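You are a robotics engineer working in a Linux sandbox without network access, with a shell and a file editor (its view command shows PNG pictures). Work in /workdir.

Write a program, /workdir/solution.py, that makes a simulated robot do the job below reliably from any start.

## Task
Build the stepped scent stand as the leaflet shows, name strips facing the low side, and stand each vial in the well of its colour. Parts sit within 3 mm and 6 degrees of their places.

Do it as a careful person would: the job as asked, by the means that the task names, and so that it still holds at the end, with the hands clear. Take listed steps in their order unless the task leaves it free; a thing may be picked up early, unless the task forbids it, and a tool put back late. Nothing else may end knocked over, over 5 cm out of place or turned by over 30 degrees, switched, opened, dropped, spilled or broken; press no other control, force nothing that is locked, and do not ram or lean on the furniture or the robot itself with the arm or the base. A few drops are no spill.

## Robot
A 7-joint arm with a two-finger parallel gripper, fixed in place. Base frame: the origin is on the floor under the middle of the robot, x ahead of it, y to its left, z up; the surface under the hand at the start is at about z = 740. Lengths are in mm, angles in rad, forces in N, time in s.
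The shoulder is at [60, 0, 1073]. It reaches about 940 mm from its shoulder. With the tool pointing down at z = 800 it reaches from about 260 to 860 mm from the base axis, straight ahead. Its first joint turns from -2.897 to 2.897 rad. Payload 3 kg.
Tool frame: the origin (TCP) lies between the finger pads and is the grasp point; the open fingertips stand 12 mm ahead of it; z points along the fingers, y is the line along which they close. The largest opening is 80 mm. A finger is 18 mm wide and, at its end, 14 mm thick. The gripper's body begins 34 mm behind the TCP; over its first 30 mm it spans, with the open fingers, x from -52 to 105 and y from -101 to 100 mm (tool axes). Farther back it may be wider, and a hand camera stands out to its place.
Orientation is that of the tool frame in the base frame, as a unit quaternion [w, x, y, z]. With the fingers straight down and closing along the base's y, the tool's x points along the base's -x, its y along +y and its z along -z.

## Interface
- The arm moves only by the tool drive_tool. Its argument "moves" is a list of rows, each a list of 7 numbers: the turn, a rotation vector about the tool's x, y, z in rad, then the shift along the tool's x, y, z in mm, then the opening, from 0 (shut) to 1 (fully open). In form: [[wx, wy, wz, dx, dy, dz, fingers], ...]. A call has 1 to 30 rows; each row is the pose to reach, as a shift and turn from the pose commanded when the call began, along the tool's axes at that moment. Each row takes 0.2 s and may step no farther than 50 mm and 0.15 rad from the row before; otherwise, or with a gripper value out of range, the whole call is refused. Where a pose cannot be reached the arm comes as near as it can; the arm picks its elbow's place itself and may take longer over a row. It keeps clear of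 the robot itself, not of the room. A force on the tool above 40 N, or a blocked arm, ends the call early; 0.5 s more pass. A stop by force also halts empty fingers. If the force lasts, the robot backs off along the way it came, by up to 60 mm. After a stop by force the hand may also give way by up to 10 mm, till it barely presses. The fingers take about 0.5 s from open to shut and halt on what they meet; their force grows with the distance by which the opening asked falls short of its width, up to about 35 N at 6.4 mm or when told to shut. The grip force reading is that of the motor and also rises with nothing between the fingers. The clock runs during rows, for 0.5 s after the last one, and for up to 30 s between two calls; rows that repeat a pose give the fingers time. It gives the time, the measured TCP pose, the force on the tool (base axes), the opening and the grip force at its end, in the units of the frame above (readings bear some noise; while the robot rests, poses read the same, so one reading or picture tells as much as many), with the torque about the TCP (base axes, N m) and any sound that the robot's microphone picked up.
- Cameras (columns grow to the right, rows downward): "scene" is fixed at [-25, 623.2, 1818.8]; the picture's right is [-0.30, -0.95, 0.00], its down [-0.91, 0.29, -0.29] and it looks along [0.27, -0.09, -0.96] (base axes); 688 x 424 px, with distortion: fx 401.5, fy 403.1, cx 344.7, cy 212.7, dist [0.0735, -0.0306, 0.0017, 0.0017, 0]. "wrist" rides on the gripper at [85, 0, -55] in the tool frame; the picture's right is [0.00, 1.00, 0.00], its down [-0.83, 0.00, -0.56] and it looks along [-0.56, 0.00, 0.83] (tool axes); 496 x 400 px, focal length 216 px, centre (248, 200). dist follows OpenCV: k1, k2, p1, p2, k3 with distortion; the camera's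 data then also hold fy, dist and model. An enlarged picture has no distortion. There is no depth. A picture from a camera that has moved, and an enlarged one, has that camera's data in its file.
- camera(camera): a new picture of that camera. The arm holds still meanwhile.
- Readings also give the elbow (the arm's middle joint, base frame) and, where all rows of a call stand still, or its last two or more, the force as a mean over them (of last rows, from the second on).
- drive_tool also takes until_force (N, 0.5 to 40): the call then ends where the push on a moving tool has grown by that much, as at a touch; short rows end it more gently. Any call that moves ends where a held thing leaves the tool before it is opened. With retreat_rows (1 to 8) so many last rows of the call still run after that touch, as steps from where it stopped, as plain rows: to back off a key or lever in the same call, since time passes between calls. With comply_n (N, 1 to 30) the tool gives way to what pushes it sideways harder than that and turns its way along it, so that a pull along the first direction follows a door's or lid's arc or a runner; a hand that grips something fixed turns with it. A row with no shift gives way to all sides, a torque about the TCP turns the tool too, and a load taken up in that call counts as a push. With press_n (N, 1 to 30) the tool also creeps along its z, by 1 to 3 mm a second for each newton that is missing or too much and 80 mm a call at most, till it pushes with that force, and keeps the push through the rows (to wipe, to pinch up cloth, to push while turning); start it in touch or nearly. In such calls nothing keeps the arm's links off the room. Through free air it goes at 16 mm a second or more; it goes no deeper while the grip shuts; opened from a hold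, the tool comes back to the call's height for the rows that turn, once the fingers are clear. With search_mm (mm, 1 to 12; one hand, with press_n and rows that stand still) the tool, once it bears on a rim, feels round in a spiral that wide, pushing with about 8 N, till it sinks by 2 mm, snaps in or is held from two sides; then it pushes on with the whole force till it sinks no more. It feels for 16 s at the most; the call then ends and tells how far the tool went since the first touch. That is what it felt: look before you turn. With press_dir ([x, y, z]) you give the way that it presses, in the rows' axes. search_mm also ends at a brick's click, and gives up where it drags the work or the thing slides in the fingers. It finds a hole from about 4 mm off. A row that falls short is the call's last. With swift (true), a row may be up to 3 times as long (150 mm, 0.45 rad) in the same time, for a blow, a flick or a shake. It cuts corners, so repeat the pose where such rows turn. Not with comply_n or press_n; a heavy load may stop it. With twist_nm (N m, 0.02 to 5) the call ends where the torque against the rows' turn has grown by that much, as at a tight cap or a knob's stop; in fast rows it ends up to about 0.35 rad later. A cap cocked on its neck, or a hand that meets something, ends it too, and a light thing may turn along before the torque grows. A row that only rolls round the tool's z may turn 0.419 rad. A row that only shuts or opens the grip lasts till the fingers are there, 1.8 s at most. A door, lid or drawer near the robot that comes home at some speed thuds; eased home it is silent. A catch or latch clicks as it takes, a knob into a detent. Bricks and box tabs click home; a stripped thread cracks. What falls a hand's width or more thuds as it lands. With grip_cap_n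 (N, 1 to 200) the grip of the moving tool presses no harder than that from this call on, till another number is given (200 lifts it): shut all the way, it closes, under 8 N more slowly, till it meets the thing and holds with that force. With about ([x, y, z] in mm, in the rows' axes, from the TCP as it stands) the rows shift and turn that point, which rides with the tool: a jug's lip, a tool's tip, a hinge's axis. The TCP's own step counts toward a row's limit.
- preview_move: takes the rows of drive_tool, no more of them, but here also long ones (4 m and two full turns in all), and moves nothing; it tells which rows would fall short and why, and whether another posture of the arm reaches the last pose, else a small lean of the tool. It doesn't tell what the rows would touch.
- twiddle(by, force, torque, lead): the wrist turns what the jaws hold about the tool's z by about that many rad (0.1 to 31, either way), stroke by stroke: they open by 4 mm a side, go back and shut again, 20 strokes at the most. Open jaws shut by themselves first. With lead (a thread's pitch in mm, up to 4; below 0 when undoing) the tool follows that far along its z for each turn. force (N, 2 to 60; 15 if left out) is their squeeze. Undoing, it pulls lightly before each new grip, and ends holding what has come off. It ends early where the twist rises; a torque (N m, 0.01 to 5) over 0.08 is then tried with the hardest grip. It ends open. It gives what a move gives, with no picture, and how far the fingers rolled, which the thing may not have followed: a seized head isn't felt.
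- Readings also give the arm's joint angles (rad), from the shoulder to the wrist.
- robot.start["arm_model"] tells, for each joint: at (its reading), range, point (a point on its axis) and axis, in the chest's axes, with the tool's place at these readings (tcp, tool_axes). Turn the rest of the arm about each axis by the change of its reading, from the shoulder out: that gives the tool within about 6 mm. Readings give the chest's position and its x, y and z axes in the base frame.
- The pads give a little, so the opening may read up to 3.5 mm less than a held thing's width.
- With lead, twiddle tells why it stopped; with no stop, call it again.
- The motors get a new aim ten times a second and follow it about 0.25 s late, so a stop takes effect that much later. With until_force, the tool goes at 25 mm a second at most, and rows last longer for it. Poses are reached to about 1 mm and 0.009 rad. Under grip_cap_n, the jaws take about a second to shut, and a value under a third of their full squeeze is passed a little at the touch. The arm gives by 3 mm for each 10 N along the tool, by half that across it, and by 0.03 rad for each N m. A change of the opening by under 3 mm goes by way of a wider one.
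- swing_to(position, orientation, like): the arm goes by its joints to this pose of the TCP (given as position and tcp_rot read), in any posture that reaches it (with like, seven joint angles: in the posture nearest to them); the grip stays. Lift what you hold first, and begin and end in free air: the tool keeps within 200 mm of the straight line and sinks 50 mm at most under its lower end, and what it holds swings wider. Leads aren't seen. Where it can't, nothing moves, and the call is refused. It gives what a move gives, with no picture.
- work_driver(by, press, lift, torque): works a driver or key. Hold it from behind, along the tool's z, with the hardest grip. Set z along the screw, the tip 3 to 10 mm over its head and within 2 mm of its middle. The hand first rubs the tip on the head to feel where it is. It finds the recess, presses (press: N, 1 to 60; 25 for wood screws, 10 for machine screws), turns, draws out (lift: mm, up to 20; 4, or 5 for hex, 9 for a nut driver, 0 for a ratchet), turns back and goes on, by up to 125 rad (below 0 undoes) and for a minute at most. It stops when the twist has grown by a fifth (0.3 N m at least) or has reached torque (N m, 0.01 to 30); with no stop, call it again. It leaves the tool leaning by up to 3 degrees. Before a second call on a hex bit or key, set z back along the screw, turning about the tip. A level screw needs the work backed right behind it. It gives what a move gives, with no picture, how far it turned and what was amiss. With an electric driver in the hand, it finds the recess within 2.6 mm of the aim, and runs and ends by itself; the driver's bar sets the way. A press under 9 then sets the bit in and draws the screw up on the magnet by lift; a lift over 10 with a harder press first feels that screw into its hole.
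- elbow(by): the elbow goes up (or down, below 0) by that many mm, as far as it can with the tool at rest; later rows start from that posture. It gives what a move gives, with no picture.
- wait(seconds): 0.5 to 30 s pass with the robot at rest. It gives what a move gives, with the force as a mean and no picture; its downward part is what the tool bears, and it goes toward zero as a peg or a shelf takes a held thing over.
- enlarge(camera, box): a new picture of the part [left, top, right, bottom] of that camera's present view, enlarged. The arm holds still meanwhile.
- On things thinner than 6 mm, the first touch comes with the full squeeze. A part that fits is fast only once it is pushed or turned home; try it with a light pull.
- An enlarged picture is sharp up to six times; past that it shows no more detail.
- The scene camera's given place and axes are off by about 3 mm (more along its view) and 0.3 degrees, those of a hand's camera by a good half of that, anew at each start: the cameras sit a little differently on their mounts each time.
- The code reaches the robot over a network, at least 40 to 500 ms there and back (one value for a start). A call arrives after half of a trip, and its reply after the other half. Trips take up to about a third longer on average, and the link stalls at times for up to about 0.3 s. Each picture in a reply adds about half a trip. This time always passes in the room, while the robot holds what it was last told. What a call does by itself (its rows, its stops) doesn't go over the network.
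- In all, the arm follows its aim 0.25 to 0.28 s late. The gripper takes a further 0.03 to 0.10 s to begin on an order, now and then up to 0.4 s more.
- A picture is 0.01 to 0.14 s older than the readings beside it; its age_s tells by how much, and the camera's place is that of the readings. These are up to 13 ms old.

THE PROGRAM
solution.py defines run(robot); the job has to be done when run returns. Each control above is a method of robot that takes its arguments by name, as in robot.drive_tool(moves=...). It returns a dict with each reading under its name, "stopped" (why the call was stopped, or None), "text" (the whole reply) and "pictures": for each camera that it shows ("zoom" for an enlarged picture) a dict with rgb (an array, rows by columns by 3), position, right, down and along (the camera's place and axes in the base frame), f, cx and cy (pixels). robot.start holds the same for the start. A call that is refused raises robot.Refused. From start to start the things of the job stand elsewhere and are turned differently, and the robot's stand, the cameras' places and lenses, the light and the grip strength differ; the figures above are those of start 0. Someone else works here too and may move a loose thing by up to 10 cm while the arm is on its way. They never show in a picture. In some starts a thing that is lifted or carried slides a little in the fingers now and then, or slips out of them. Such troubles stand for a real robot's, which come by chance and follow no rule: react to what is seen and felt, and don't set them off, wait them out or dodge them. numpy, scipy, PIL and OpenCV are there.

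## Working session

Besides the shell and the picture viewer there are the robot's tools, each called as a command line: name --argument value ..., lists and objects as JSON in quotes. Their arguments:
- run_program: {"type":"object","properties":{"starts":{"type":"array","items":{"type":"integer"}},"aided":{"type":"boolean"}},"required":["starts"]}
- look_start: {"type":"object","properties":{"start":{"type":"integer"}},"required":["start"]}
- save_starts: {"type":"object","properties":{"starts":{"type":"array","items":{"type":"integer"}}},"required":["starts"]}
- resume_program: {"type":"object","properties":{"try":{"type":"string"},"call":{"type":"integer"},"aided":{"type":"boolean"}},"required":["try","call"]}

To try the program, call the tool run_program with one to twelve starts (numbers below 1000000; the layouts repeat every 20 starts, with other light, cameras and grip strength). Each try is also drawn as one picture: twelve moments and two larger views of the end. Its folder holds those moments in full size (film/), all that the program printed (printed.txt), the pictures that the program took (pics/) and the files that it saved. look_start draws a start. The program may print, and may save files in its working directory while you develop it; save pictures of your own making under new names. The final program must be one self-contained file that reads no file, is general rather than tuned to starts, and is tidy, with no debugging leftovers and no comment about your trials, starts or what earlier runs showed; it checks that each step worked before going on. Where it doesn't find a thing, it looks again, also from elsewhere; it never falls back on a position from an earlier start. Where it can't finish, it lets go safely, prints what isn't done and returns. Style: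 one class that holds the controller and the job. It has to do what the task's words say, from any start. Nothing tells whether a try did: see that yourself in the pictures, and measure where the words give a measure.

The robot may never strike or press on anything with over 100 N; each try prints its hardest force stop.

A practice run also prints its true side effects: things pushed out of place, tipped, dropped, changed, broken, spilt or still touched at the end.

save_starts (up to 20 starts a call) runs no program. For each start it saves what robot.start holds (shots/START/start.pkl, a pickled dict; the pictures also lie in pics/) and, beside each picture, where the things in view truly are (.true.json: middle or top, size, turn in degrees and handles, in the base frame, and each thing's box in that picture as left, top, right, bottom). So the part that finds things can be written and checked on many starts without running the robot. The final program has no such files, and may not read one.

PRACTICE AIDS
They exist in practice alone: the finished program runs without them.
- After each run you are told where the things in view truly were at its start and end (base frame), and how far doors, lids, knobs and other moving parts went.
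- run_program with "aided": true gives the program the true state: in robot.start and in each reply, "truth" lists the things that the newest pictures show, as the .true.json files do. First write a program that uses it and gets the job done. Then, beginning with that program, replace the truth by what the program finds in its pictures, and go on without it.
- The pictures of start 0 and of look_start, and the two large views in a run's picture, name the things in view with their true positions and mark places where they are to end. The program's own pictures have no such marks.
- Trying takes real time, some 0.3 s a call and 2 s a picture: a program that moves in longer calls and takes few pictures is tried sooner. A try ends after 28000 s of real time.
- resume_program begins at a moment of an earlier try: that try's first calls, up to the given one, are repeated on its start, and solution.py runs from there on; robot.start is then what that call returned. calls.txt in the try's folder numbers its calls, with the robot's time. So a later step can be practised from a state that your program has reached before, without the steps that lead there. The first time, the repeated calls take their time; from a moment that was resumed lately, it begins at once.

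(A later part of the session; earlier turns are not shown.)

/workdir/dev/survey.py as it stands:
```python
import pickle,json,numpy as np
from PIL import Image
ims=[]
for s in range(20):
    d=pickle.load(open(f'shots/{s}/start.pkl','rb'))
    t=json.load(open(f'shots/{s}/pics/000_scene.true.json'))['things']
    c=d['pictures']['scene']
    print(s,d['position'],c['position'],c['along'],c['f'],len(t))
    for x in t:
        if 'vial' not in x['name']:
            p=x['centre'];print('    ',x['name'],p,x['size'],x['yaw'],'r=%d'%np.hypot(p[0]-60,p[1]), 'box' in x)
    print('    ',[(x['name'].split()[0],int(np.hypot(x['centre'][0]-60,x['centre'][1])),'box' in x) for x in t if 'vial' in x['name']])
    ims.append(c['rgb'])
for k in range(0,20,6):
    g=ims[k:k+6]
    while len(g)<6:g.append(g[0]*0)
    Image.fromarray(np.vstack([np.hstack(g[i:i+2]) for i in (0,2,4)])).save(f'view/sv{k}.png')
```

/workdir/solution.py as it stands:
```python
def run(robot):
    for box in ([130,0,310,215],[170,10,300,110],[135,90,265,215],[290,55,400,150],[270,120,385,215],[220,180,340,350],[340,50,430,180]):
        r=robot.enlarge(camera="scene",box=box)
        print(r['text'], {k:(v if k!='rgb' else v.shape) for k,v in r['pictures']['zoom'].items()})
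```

View /workdir/view/a.png

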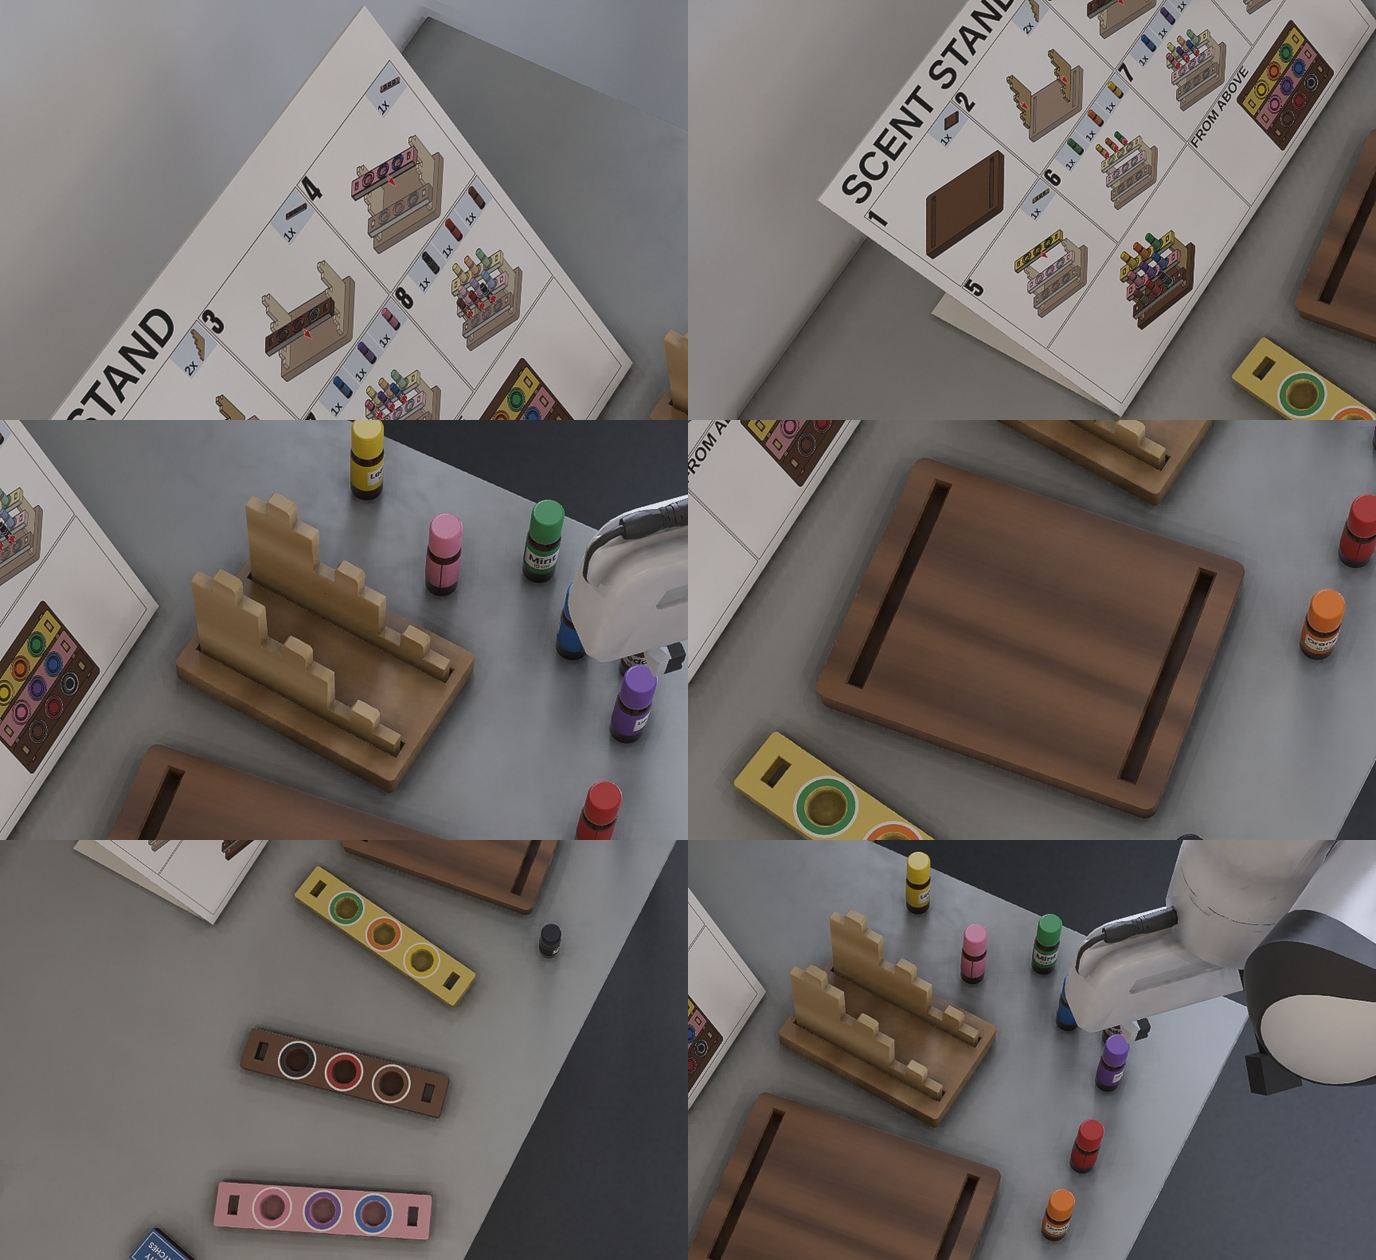

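View /workdir/runs/003_start0/film.png

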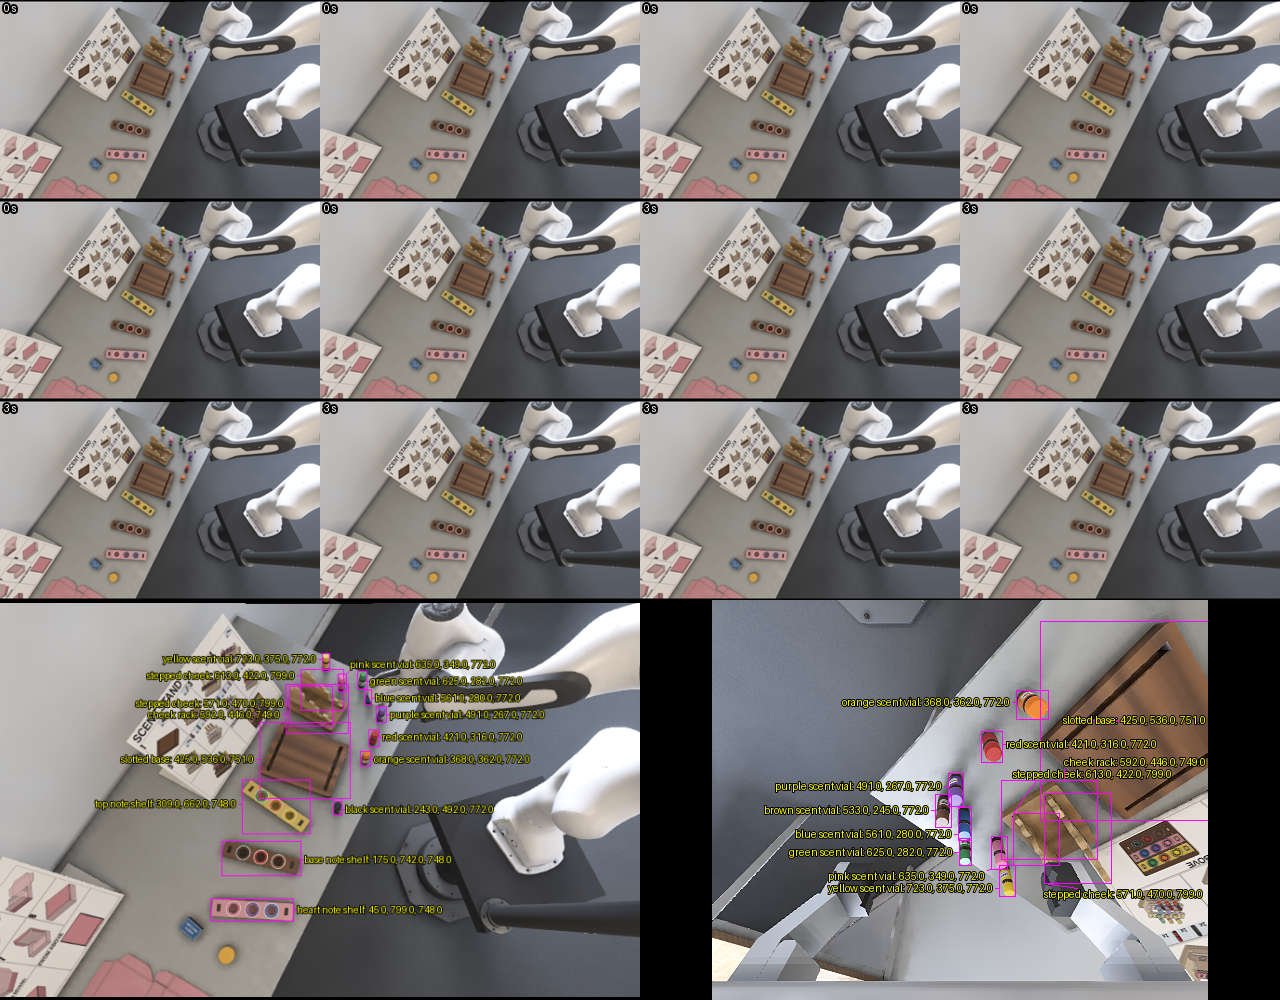

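View /workdir/view/sv0.png

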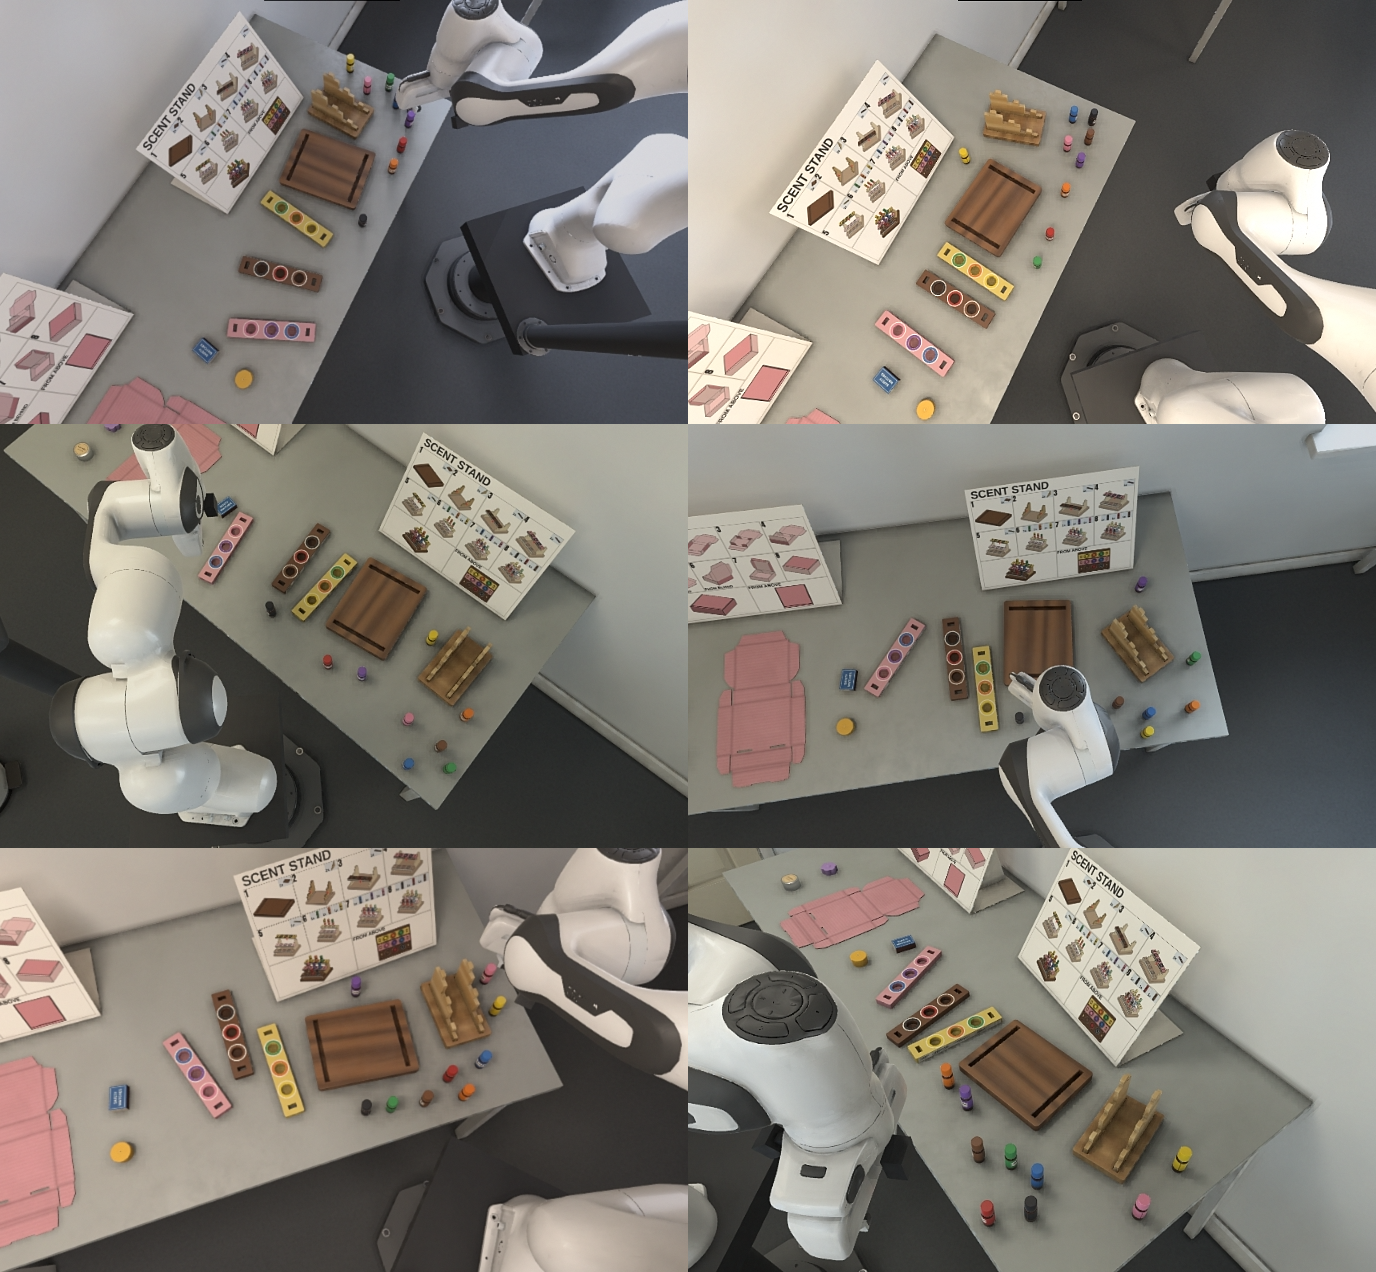

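View /workdir/view/sv6.png

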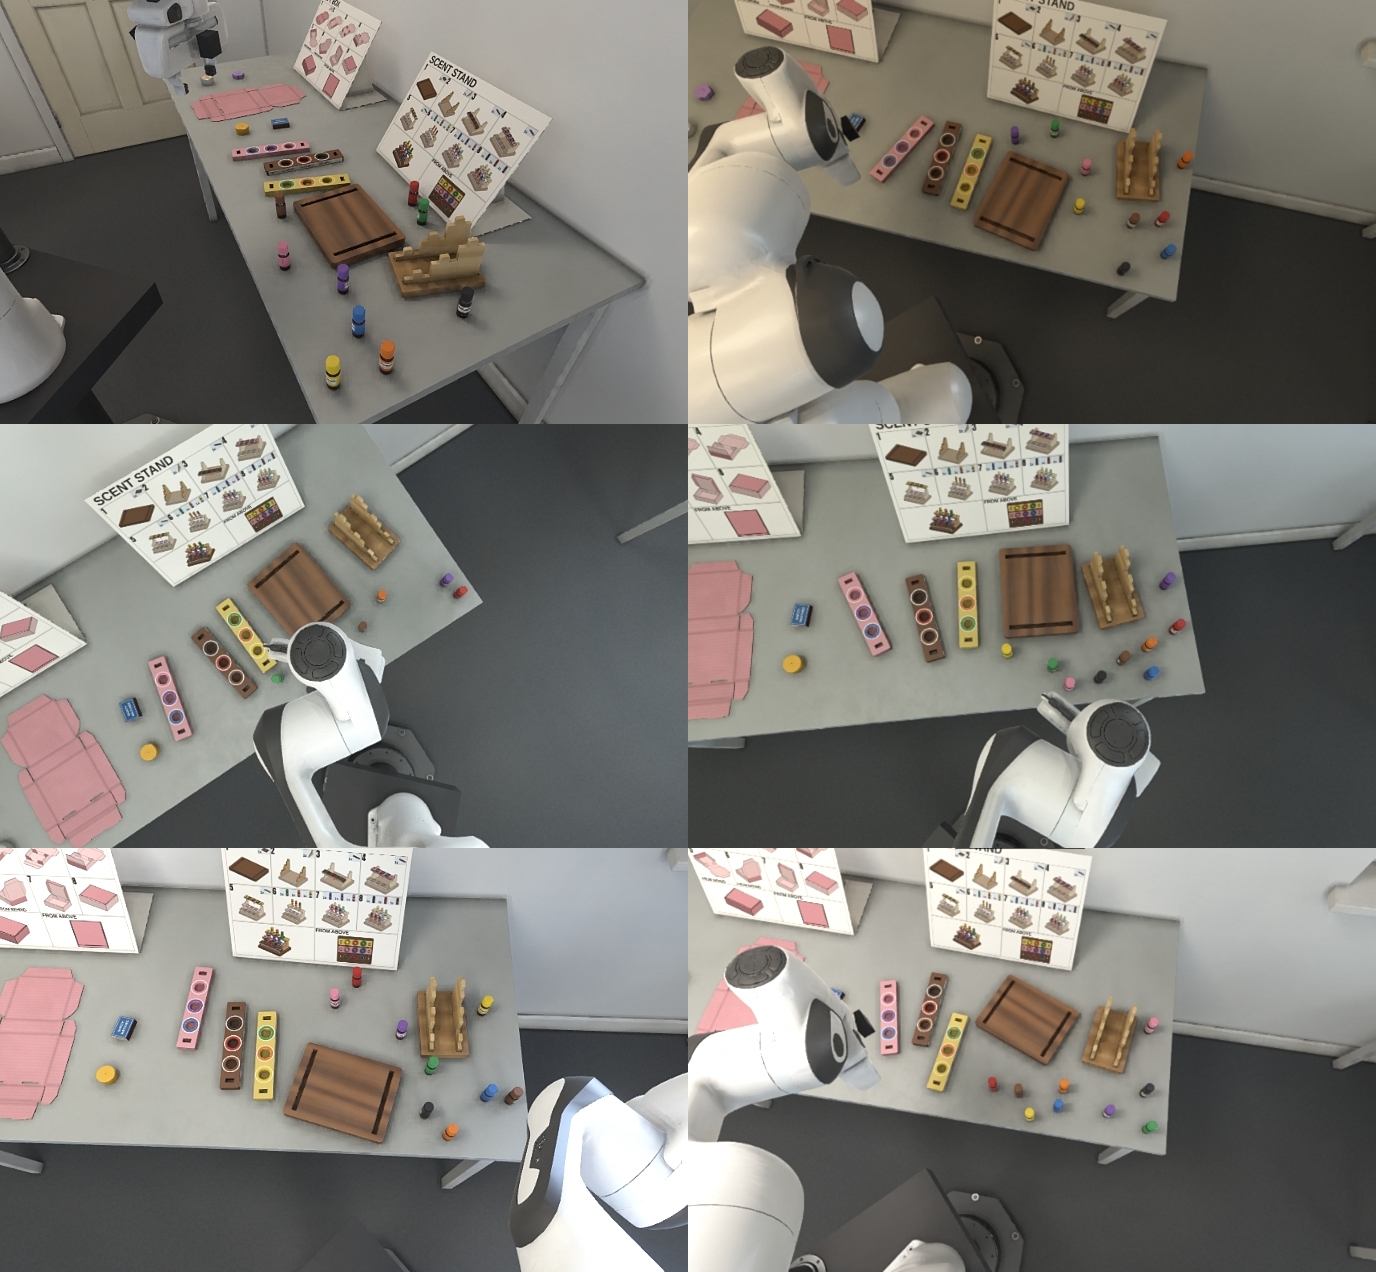

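View /workdir/view/sv12.png

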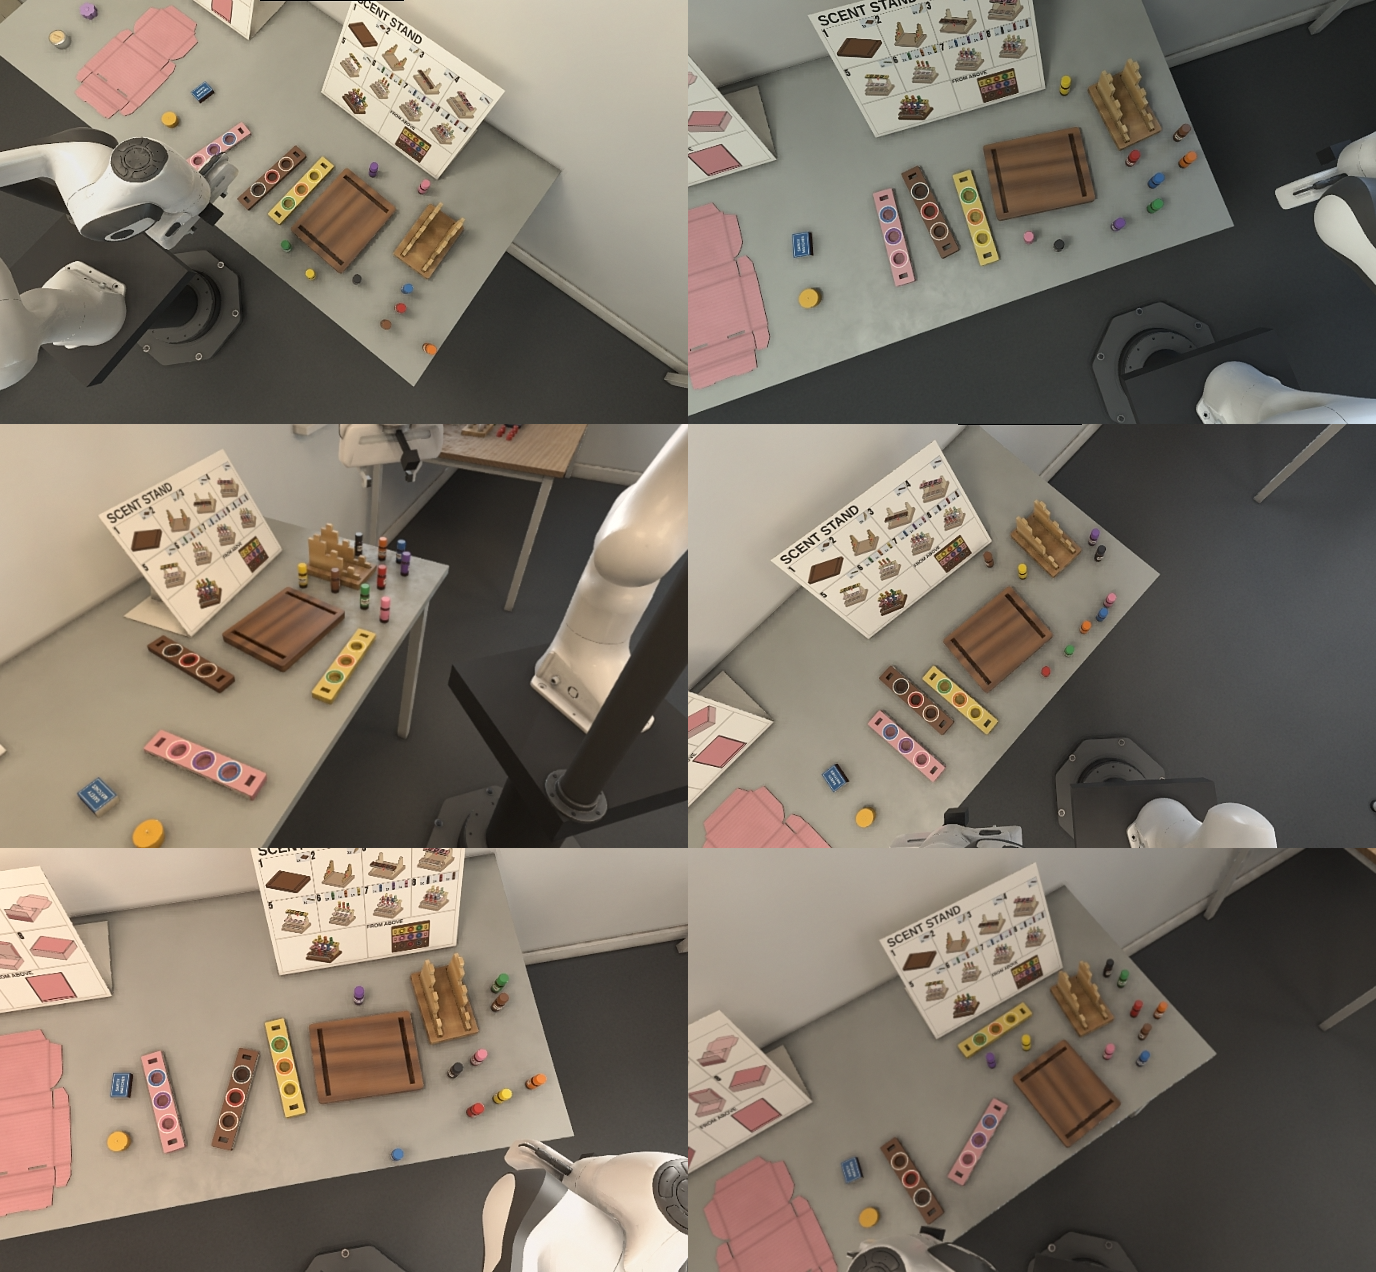

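```bash
cd /workdir; python3 dev/survey.py | tail -n +101 | sed 's/\.0//g; s/\[220, 44, 16\]//; s/\[9, 150, 110\]//; s/\[230, 180, 22\]//; s/True//g' | tr -d "',()"; python3 -c "
from PIL import Image
Image.open('view/sv18.png').crop((0,0,1376,424)).save('view/a.png')
import cv2,scipy,numpy;print(cv2.__version__,scipy.__version__,numpy.__version__)"; which gcc g++ cc
```

```text
     [brown 459  red 453  black 661  pink 804  purple 551  blue 475  yellow 416  orange 526  green 604 ]
12 [200.5 368 999.7] [ 551.1  374.9 1809.5] [-0.1476  0.1906 -0.9705] 405.9 15
     slotted base [402 570 751]  87 r=664 
     stepped cheek [582 662 799]  1 r=843 
     stepped cheek [646 663 799]  1 r=884 
     base note shelf [174 544 748]  -97 r=555 
     heart note shelf [-4 505 748]  76 r=509 
     top note shelf [260 565 748]  -94 r=599 
     [brown 723  red 759  black 658  pink 895  purple 794  blue 780  yellow 544  orange 830  green 499 ]
13 [415.2 -170.9 1024.4] [ 397.5  346.9 1805.4] [ 0.1615 -0543 -0.9854] 465 15
     slotted base [655 245 751]  -97 r=643 
     stepped cheek [734 34 799]  -83 r=674 
     stepped cheek [742 -29 799]  -83 r=682 
     base note shelf [650 510 748]  9 r=779 
     heart note shelf [620 603 748]  -2 r=822 
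     top note shelf [604 415 748]  0 r=684 
     [brown 582  red 554  black 492  pink 555  purple 437  blue 489  yellow 779  orange 517  green 435 ]
14 [401.4 292.4 1060.6] [-444.9  651.7 1420.9] [ 0.7261 -0.2215 -0.6509] 456.3 16
     slotted base [379 532 751]  -52 r=620 
     stepped cheek [556 365 799]  -45 r=615 
     stepped cheek [601 319 799]  -45 r=628 
     base note shelf [320 748 748]  38 r=791 
     heart note shelf [61 735 748]  -131 r=735 
     top note shelf [223 434 748]  137 r=463 
     cheek rack [579 342 749] [110 170 18] -45 r=621 
     [brown 577  red 489  black 648  pink 414  purple 489  blue 544  yellow 659  orange 585  green 478 ]
15 [155.4 431.8 1044.3] [ 352.6  301.2 1780.5] [ 0.1785 -0084 -0.9839] 400.7 16
     slotted base [543 382 751]  -52 r=615 
     stepped cheek [782 265 799]  -49 r=769 
     stepped cheek [824 217 799]  -49 r=794 
     base note shelf [398 596 748]  46 r=685 
     heart note shelf [289 620 748]  48 r=660 
     top note shelf [392 486 748]  47 r=588 
     votive [133 713 754] [41 41 28] -45 r=716 
     [brown 800  red 468  black 702  pink 571  purple 749  blue 538  yellow 725  orange 519  green 481 ]
16 [508.5 10.4 1048.9] [ 330.4  266.6 1811.3] [ 0.199   0.1402 -0.9699] 491.8 15
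     slotted base [582 394 751]  -47 r=654 
     stepped cheek [764 341 799]  -41 r=782 
     stepped cheek [812 299 799]  -41 r=809 
     base note shelf [345 572 748]  23 r=639 
     heart note shelf [250 695 748]  54 r=720 
     top note shelf [461 526 748]  49 r=661 
     [brown 820  red 571  black 641  pink 684  purple 790  blue 441  yellow 622  orange 684  green 864 ]
17 [135.9 389 1010.7] [ 226.7  239.3 1788.3] [ 0.3527  0688 -0.9332] 417.7 16
     slotted base [549 210 751]  49 r=532 
     stepped cheek [791 232 799]  -51 r=766 
     stepped cheek [831 183 799]  -51 r=792 
     base note shelf [266 539 748]  -132 r=577 
     heart note shelf [384 402 748]  -17 r=516 
     top note shelf [687 428 748]  137 r=759 
     votive [168 607 754] [41 41 28] -45 r=616 
     [brown 686  red 752  black 877  pink 621  purple 672  blue 608  yellow 682  orange 758  green 844 ]
18 [412.6 255.2 1055.1] [ 325.   437.2 1789.2] [ 0.1803  0166 -0.9835] 391.3 15
     slotted base [685 448 751]  -40 r=768 
     stepped cheek [827 350 799]  -47 r=843 
     stepped cheek [871 303 799]  -47 r=865 
     base note shelf [332 670 748]  64 r=723 
     heart note shelf [535 636 748]  77 r=793 
     top note shelf [455 330 748]  -57 r=514 
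     [brown 624  red 726  black 636  pink 719  purple 601  blue 644  yellow 756  orange 540  green 674 ]
19 [357.1 431 1088.6] [ 583.2   61.4 1829. ] [ 0446  0.1435 -0.9886] 396.9 16
     slotted base [693 345 751]  -134 r=720 
     stepped cheek [787 215 799]  -56 r=758 
     stepped cheek [823 162 799]  -56 r=780 
     base note shelf [488 484 748]  57 r=646 
     heart note shelf [479 664 748]  52 r=785 
     top note shelf [572 430 748]  38 r=668 
     votive [239 607 754] [41 41 28] -45 r=632 False
     [brown 874  red 829  black 648  pink 531  purple 726  blue 890  yellow 666  orange 752  green 620 ]
4.12.0 1.16.1 2.3.5which: no gcc in (/usr/local/sbin:/usr/local/bin:/usr/sbin:/usr/bin:/sbin:/bin)
which: no g++ in (/usr/local/sbin:/usr/local/bin:/usr/sbin:/usr/bin:/sbin:/bin)
which: no cc in (/usr/local/sbin:/usr/local/bin:/usr/sbin:/usr/bin:/sbin:/bin)
```

View /workdir/view/a.png

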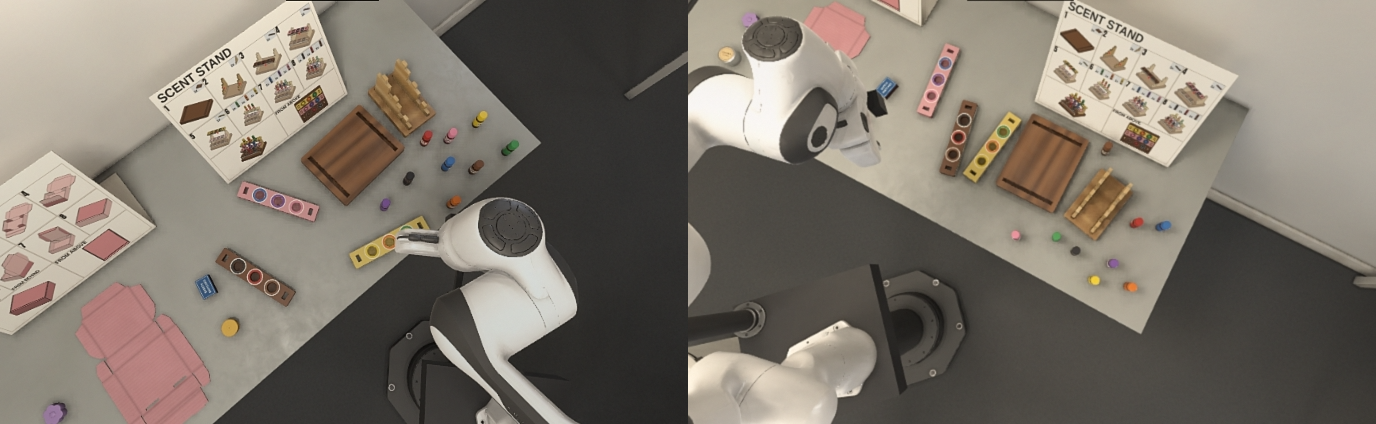

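save_starts --starts '[20,21,22,23,24,25,26,27,28,29,30,31,32,33,34,35,36,37,38,39]'

```text
shots/20: start.pkl, pics/000_scene.true.json, pics/000_wrist.true.json
shots/21: start.pkl, pics/000_scene.true.json, pics/000_wrist.true.json
shots/22: start.pkl, pics/000_scene.true.json, pics/000_wrist.true.json
shots/23: start.pkl, pics/000_scene.true.json, pics/000_wrist.true.json
shots/24: start.pkl, pics/000_scene.true.json, pics/000_wrist.true.json
shots/25: start.pkl, pics/000_scene.true.json, pics/000_wrist.true.json
shots/26: start.pkl, pics/000_scene.true.json, pics/000_wrist.true.json
shots/27: start.pkl, pics/000_scene.true.json, pics/000_wrist.true.json
shots/28: start.pkl, pics/000_scene.true.json, pics/000_wrist.true.json
shots/29: start.pkl, pics/000_scene.true.json, pics/000_wrist.true.json
shots/30: start.pkl, pics/000_scene.true.json, pics/000_wrist.true.json
shots/31: start.pkl, pics/000_scene.true.json, pics/000_wrist.true.json
shots/32: start.pkl, pics/000_scene.true.json, pics/000_wrist.true.json
shots/33: start.pkl, pics/000_scene.true.json, pics/000_wrist.true.json
shots/34: start.pkl, pics/000_scene.true.json, pics/000_wrist.true.json
shots/35: start.pkl, pics/000_scene.true.json, pics/000_wrist.true.json
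shots/36: start.pkl, pics/000_scene.true.json, pics/000_wrist.true.json
shots/37: start.pkl, pics/000_scene.true.json, pics/000_wrist.true.json
shots/38: start.pkl, pics/000_scene.true.json, pics/000_wrist.true.json
shots/39: start.pkl, pics/000_scene.true.json, pics/000_wrist.true.json
```

```bash
cd /workdir; cat > dev/survey2.py <<'E'
import pickle,json,numpy as np
for s0 in range(20):
  for s in (s0,s0+20):
    d=pickle.load(open(f'shots/{s}/start.pkl','rb'))
    t=json.load(open(f'shots/{s}/pics/000_scene.true.json'))['things']
    c=d['pictures']['scene'];w=d['pictures']['wrist']
    print(s,np.round(d['position']),np.round(d['chest position'][2]),c['position'].round(),c['f'],w['f'],t[0]['centre'],t[0]['yaw'], (w['position']-d['position']).round(1))
E
python3 dev/survey2.py | sed 's/\.0//g; s/  */ /g'
```

```text
0 [ 401. 273. 1008.] 1073 [ -25. 623. 1819.] 401.5 215.9 [425, 536, 751] 52 [-84.8 -0.4 54.4]
20 [ 379. 303. 1052.] 1073 [ 51. 507. 1847.] 469.5 215.9 [425, 536, 751] 52 [-84.7 -0.4 54.2]
1 [ 401. -160. 1006.] 1073 [ 270. 280. 1815.] 398.9 215.9 [638, 276, 751] -49 [-84.8 -0.1 54.1]
21 [ 411. 276. 1058.] 1073 [ 540. -15. 1841.] 388.3 215.9 [638, 276, 751] -49 [-85.1 -0.3 54.4]
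2 [ 50. 523. 1070.] 1073 [ 310. -100. 2125.] 556.2 215.9 [436, 414, 751] 53 [-85.2 0.1 54.3]
22 [ 443. 23. 1088.] 1073 [ 49. 392. 1815.] 370.1 215.9 [436, 414, 751] 53 [-84.6 0.1 54.4]
3 [ 310. 392. 1090.] 1073 [ 154. 329. 2162.] 556.2 215.9 [494, 567, 751] -142 [-85.3 -0.1 54.3]
23 [ 4. 483. 1023.] 1073 [ 481. 151. 1771.] 435.1 215.9 [494, 567, 751] -142 [-85.9 0.5 53.3]
4 [ 396. 240. 1049.] 1073 [-116. 338. 1762.] 473.3 215.9 [259, 484, 751] -51 [-85.2 0.5 54. ]
24 [ 179. 495. 1047.] 1073 [ 88. 288. 1799.] 441.9 215.9 [259, 484, 751] -51 [-84.8 0.1 54.1]
5 [4.910e+02 100e+00 175e+03] 1073 [ 697. -223. 1616.] 506.5 215.9 [602, 417, 751] 145 [-85.2 -0.3 53.9]
25 [ 327. 454. 1092.] 1073 [-171. 870. 1367.] 434.6 215.9 [602, 417, 751] 145 [-84.9 0.4 53.9]
6 [ 211. 420. 1090.] 1073 [ 705. -222. 1394.] 430.6 215.9 [472, 501, 751] -45 [-85.2 -0.4 54. ]
26 [ 221. 474. 1061.] 1073 [ 339. 348. 1808.] 497.6 215.9 [472, 501, 751] -45 [-85.1 -0.3 54.4]
7 [161. 510. 998.] 1073 [ 280. -61. 1803.] 427.3 215.9 [474, 317, 751] 36 [-84.6 -0.1 54.2]
27 [400. 274. 994.] 1073 [ 588. -66. 1803.] 396.9 215.9 [474, 317, 751] 36 [-84.9 -0.2 54.3]
8 [ 410. 259. 1082.] 1073 [ 391. 222. 1867.] 414.7 215.9 [577, 390, 751] 53 [-85.3 -0.4 54.3]
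28 [ 106. 400. 1084.] 1073 [ 158. 390. 1828.] 389.6 215.9 [577, 390, 751] 53 [-85. 0.1 54.5]
9 [ 476. 92. 1015.] 1073 [ 398. 146. 1795.] 450.1 215.9 [710, 393, 751] 44 [-84.8 -0.2 54.2]
29 [ 148. 407. 1027.] 1073 [ 334. 150. 1783.] 492.6 215.9 [710, 393, 751] 44 [-84.7 -0.5 54.1]
10 [ 476. 22. 1035.] 1073 [ 97. 169. 1773.] 476.8 215.9 [324, 427, 751] 120 [-84.7 0.4 54. ]
30 [ 38. 493. 1065.] 1073 [ 102. 91. 2123.] 556.2 215.9 [324, 427, 751] 120 [-85.3 -0.2 54. ]
11 [ 217. 408. 1056.] 1073 [3.260e+02 100e+00 1.759e+03] 400.9 215.9 [593, 394, 751] -67 [-85.1 -0.2 54.5]
31 [446. 117. 992.] 1073 [ 361. 274. 1819.] 474.7 215.9 [593, 394, 751] -67 [-85.7 0. 53.8]
12 [ 200. 368. 1000.] 1073 [ 551. 375. 1810.] 405.9 215.9 [402, 570, 751] 87 [-84.9 -0.1 54.1]
32 [ 2. 514. 1019.] 1073 [ 448. 204. 1781.] 442.1 215.9 [402, 570, 751] 87 [-85. 0.2 54.1]
13 [ 415. -171. 1024.] 1073 [ 398. 347. 1805.] 465 215.9 [655, 245, 751] -97 [-85.2 0.4 53.7]
33 [ 522. 20. 1005.] 1073 [ 440. 501. 1766.] 440.6 215.9 [655, 245, 751] -97 [-84.9 0.5 53.9]
14 [ 401. 292. 1061.] 1073 [-445. 652. 1421.] 456.3 215.9 [379, 532, 751] -52 [-85.5 -0.2 54.2]
34 [ 453. 16. 1020.] 1073 [ 363. 168. 1808.] 400.2 215.9 [379, 532, 751] -52 [-85.1 0.3 53.9]
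15 [ 155. 432. 1044.] 1073 [ 353. 301. 1780.] 400.7 215.9 [543, 382, 751] -52 [-85.1 0.3 54.2]
35 [ 240. 370. 1018.] 1073 [ 338. 345. 1781.] 383.7 215.9 [543, 382, 751] -52 [-84.9 0. 54.2]
16 [ 508. 10. 1049.] 1073 [ 330. 267. 1811.] 491.8 215.9 [582, 394, 751] -47 [-84.7 -0.8 54. ]
36 [477. 89. 995.] 1073 [ 398. 288. 1825.] 548.2 215.9 [582, 394, 751] -47 [-84.9 0.2 54.4]
17 [ 136. 389. 1011.] 1073 [ 227. 239. 1788.] 417.7 215.9 [549, 210, 751] 49 [-84.5 0. 54.3]
37 [ 477. 89. 1078.] 1073 [ 594. -30. 1790.] 430.7 215.9 [549, 210, 751] 49 [-85.6 0.1 54.2]
18 [ 413. 255. 1055.] 1073 [ 325. 437. 1789.] 391.3 215.9 [685, 448, 751] -40 [-84.9 -0.4 54.4]
38 [389. 273. 995.] 1073 [1071. -829. 1888.] 556.2 215.9 [685, 448, 751] -40 [-84.7 -0.5 54. ]
19 [ 357. 431. 1089.] 1073 [ 583. 61. 1829.] 396.9 215.9 [693, 345, 751] -134 [-85.1 0.6 54.3]
39 [ 415. 171. 1044.] 1073 [ 635. -53. 1794.] 381.2 215.9 [693, 345, 751] -134 [-84.3 0.4 54.6]
```

```bash
cd /workdir; cat > dev/xlib.py <<'E'
import numpy as np, time, pickle, os
from scipy.spatial.transform import Rotation as Rot
def Rq(q): return Rot.from_quat([q[1],q[2],q[3],q[0]]).as_matrix()
def down(yaw,pitch=0):
    # tool x points to azimuth yaw
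    c,s=np.cos(np.radians(yaw)),np.sin(np.radians(yaw))
    R=np.array([[c,s,0],[s,-c,0],[0,0,-1.]])
    return R@Rot.from_rotvec([0,np.radians(pitch),0]).as_matrix()
class X:
    def __init__(s,robot):
        s.r=robot; s.last=robot.start; s.p=np.array(s.last['position'],float); s.R=Rq(s.last['tcp_rot']); s.g=1.0; s.log=[]
    def go(s,p=None,R=None,g=None,step=40,hold=0,**kw):
        p=s.p if p is None else np.array(p,float); R=s.R if R is None else R
        if g is not None: s.g=g
        d=s.R.T@(p-s.p); w=Rot.from_matrix(s.R.T@R).as_rotvec()
        n=int(max(1,np.ceil(np.linalg.norm(d)/step),np.ceil(np.linalg.norm(w)/0.14)))
        rows=[[*map(float,w*k/n),*map(float,d*k/n),s.g] for k in list(range(1,n+1))+[n]*hold]
        t=time.time()
        r=s.r.drive_tool(moves=rows,**kw); s.last=r
        s.p,s.R=p,R
        e=np.array(r['position'])-p; ew=Rot.from_matrix(Rq(r['tcp_rot'])@R.T).as_rotvec()
        print('go',p.round(1),'err',e.round(1),(ew*1000).round(1),'F',r['wrist_force'],'w',r['width'],r['gripper_force'],'q',r['joint angles'],r['stopped'],list(r['pictures']),'t',r['time'],'%.1f'%(time.time()-t))
        s.log.append(r)
        return r
    def cam(s,c='wrist'):
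        t=time.time();r=s.r.camera(camera=c); r['pose']=(s.last['position'],s.last['tcp_rot']); s.log.append(r); print('cam %.1f'%(time.time()-t)); return r
    def zoom(s,box,c='wrist'):
        t=time.time();r=s.r.enlarge(camera=c,box=[int(b) for b in box]); r['pose']=(s.last['position'],s.last['tcp_rot']); s.log.append(r); print('zoom %.1f'%(time.time()-t),r['text']); return r
    def save(s): pickle.dump(s.log,open('log.pkl','wb'))
def proj(c,P):
    d=np.asarray(P,float)-c['position']; z=d@c['along']
    return np.stack([c['cx']+c['f']*(d@c['right'])/z,c['cy']+c['f']*(d@c['down'])/z],-1)
E
cat dev/xlib.py > solution.py; cat >> solution.py <<'E'
def run(robot):
    x=X(robot)
    print(os.getcwd(),[a for a in dir(robot) if a[0]!='_'])
    r=x.go([259,484,1000],down(225))
    print(r['text']); print({k:v for k,v in r.items() if k not in('pictures','text')})
    r=x.cam(); print(r['text'],r.keys())
    print(robot.preview_move(moves=[[0,0,0,0,0,100,1],[0,0,0,-400,0,100,1]]))
    print(robot.preview_move(moves=[[0,0,0,0,0,100,1]]))
    x.go([259,484,880],down(225))
    x.cam()
    x.zoom([124,50,372,250])
    x.go([259,484,960],down(225))
    x.go([439,326,960],down(135))
    x.go([439,326,900],down(135))
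    x.cam()
    x.zoom([124,50,372,250])
    x.go([439,326,900],down(225),g=0)
    x.cam()
    x.zoom([148,200,348,400])
    x.go([439,326,960],down(225),g=1)
    x.go([123,618,960],down(137))
    x.go([123,618,830],down(137))
    x.cam()
    x.zoom([124,50,372,250])
    x.go([123,618,900],down(227))
    x.go([123,618,840],down(317))
    x.cam()
    x.zoom([124,50,372,250])
    x.cam('scene')
    x.save()
E
```

```text
(no output)
```

run_program --starts '[4]'

```text
start 4: the program ran to its end; ended at 32 s after 25 calls; force stops 0; side effects: none; picture: runs/005_start4/film.png
truly, at the start (base frame, mm): slotted base middle [259.0, 484.0, 751.0], turned -51.0 degrees; stepped cheek middle [417.0, 349.0, 799.0], turned -45.0 degrees; stepped cheek middle [462.0, 303.0, 799.0], turned -45.0 degrees; base note shelf middle [148.0, 761.0, 748.0], turned 46.0 degrees; brown scent vial middle [203.0, 299.0, 772.0], turned -162.0 degrees; red scent vial middle [278.0, 275.0, 772.0], turned 104.0 degrees; black scent vial middle [126.0, 405.0, 772.0], turned 141.0 degrees; heart note shelf middle [29.0, 778.0, 748.0], turned 65.0 degrees; pink scent vial middle [546.0, 293.0, 772.0], turned -165.0 degrees; purple scent vial middle [376.0, 554.0, 772.0], turned -47.0 degrees; blue scent vial middle [342.0, 223.0, 772.0], turned -101.0 degrees; top note shelf middle [123.0, 618.0, 748.0], turned 47.0 degrees; yellow scent vial middle [477.0, 243.0, 772.0], turned 155.0 degrees; orange scent vial middle [255.0, 228.0, 772.0], turned 6.0 degrees; green scent vial middle [157.0, 359.0, 772.0], turned 149.0 degrees; cheek rack middle [439.0, 326.0, 749.0], turned -45.0 degrees
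truly, at the end (base frame, mm): slotted base middle [259.0, 484.0, 751.0], turned -51.0 degrees; stepped cheek middle [417.0, 349.0, 799.0], turned -45.0 degrees; stepped cheek middle [462.0, 303.0, 799.0], turned -45.0 degrees; base note shelf middle [148.0, 761.0, 748.0], turned 46.0 degrees; brown scent vial middle [203.0, 299.0, 772.0], turned -162.0 degrees; red scent vial middle [278.0, 275.0, 772.0], turned 104.0 degrees; black scent vial middle [126.0, 405.0, 772.0], turned 141.0 degrees; heart note shelf middle [29.0, 778.0, 748.0], turned 65.0 degrees; pink scent vial middle [546.0, 293.0, 772.0], turned -165.0 degrees; purple scent vial middle [376.0, 554.0, 772.0], turned -47.0 degrees; top note shelf middle [123.0, 618.0, 748.0], turned 47.0 degrees; orange scent vial middle [255.0, 228.0, 772.0], turned 6.0 degrees; green scent vial middle [157.0, 359.0, 772.0], turned 149.0 degrees; matchbox middle [-93.0, 897.0, 748.0], turned 35.0 degrees; leaflet middle [489.0, 645.0, 873.0], turned -41.0 degrees; votive middle [-185.0, 819.0, 754.0], turned -45.0 degrees
tion': [0.2, 0.1, 1073.1], 'chest axes': [[1.0, 0.0001, 0.0], [-0.0001, 1.0, 0.0], [0.0, 0.0, 1.0]]}
cam 0.5
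taken dict_keys(['stopped', 'text', 'taken', 'pictures', 'pose'])
{'stopped': None, 'text': 'would fall short: row 2 (row 2: the arm is stretched; short by 102.0 mm and 0.0 rad; no clear posture reaches the last pose from here)', 'would fall short': 'row 2 (row 2: the arm is stretched; short by 102.0 mm and 0.0 rad; no clear posture reaches the last pose from here)', 'pictures': {}}
{'stopped': None, 'text': 'every row is in reach', 'every row is in reach': '', 'pictures': {}}
go [259. 484. 880.] err [ 0.5 -0.5 -1.7] [ 1.8  0.8 -1.4] F [-0.3, -0.2, 1.3] w 80.0 0.1 q [0.897, 0.25, 0.276, 2.32, -0.12, 0.585, 0.48] None [] t 5.0 0.4
cam 0.5
zoom 0.5 2.00 times; it has an f, cx and cy of its own
go [259. 484. 960.] err [-0.9 -1.2 -1.1] [ 4.5 -0.3 -1.4] F [-0.7, 0.3, 0.2] w 80.0 0.1 q [0.873, 0.077, 0.311, 2.295, -0.033, 0.77, 0.421] None [] t 7.1 0.5
go [439. 326. 960.] err [0.4 0.9 0.6] [ 0.   0.  -0.5] F [-0.1, -0.7, -0.4] w 80.0 0.1 q [0.63, 0.016, 0.082, 2.361, -0.002, 0.764, 1.497] None [] t 10.4 0.9
go [439. 326. 900.] err [-0.8  1.1  0. ] [ 0.   0.  -0.5] F [-0.6, 0.7, 0.6] w 80.0 0.0 q [0.628, 0.138, 0.084, 2.396, -0.021, 0.609, 1.513] None [] t 11.6 0.7
cam 0.5
zoom 0.5 2.00 times; it has an f, cx and cy of its own
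go [439. 326. 900.] err [ 0.6 -0.5 -0.9] [-0.8  1.8  3.1] F [0.4, 0.5, 0.8] w 0.0 21.7 q [0.482, 0.143, 0.223, 2.395, -0.051, 0.611, -0.044] None [] t 15.8 1.1
cam 0.7
zoom 0.5 2.00 times; it has an f, cx and cy of its own
go [439. 326. 960.] err [ 0.5  1.  -1.9] [1.8 0.8 0.5] F [0.5, -0.5, 0.2] w 79.5 0.1 q [0.476, 0.021, 0.234, 2.365, -0.005, 0.756, -0.072] None [] t 17.9 0.4
go [123. 618. 960.] err [-2.4 -3.3  1.7] [ 0.7  1.9 -3.1] F [0.9, 0.0, 0.4] w 79.5 0.1 q [1.963, 0.374, -0.531, 1.92, 0.239, 0.911, 2.068] None [] t 21.5 1.4
go [123. 618. 830.] err [-1.2 -1.7  0. ] [ 0.   0.  -1.2] F [-1.1, 0.6, 0.9] w 79.5 0.1 q [1.864, 0.606, -0.405, 1.936, 0.368, 0.672, 1.983] None [] t 23.1 0.9
cam 0.5
zoom 0.5 2.00 times; it has an f, cx and cy of its own
go [123. 618. 900.] err [ 0.8 -0.1  1.4] [2.1 5.3 6.8] F [0.3, 0.5, -0.1] w 79.5 0.1 q [1.611, 0.433, -0.152, 1.943, 0.098, 0.773, 0.576] None [] t 27.3 1.1
go [123. 618. 840.] err [-1.6  0.6 -0.1] [-0.7 -1.9 -1.2] F [-0.1, 0.3, 0.3] w 79.5 0.0 q [1.382, 0.546, 0.093, 1.941, -0.082, 0.656, -0.866] None [] t 30.5 1.4
cam 0.8
zoom 0.5 2.00 times; it has an f, cx and cy of its own
cam 0.7
```

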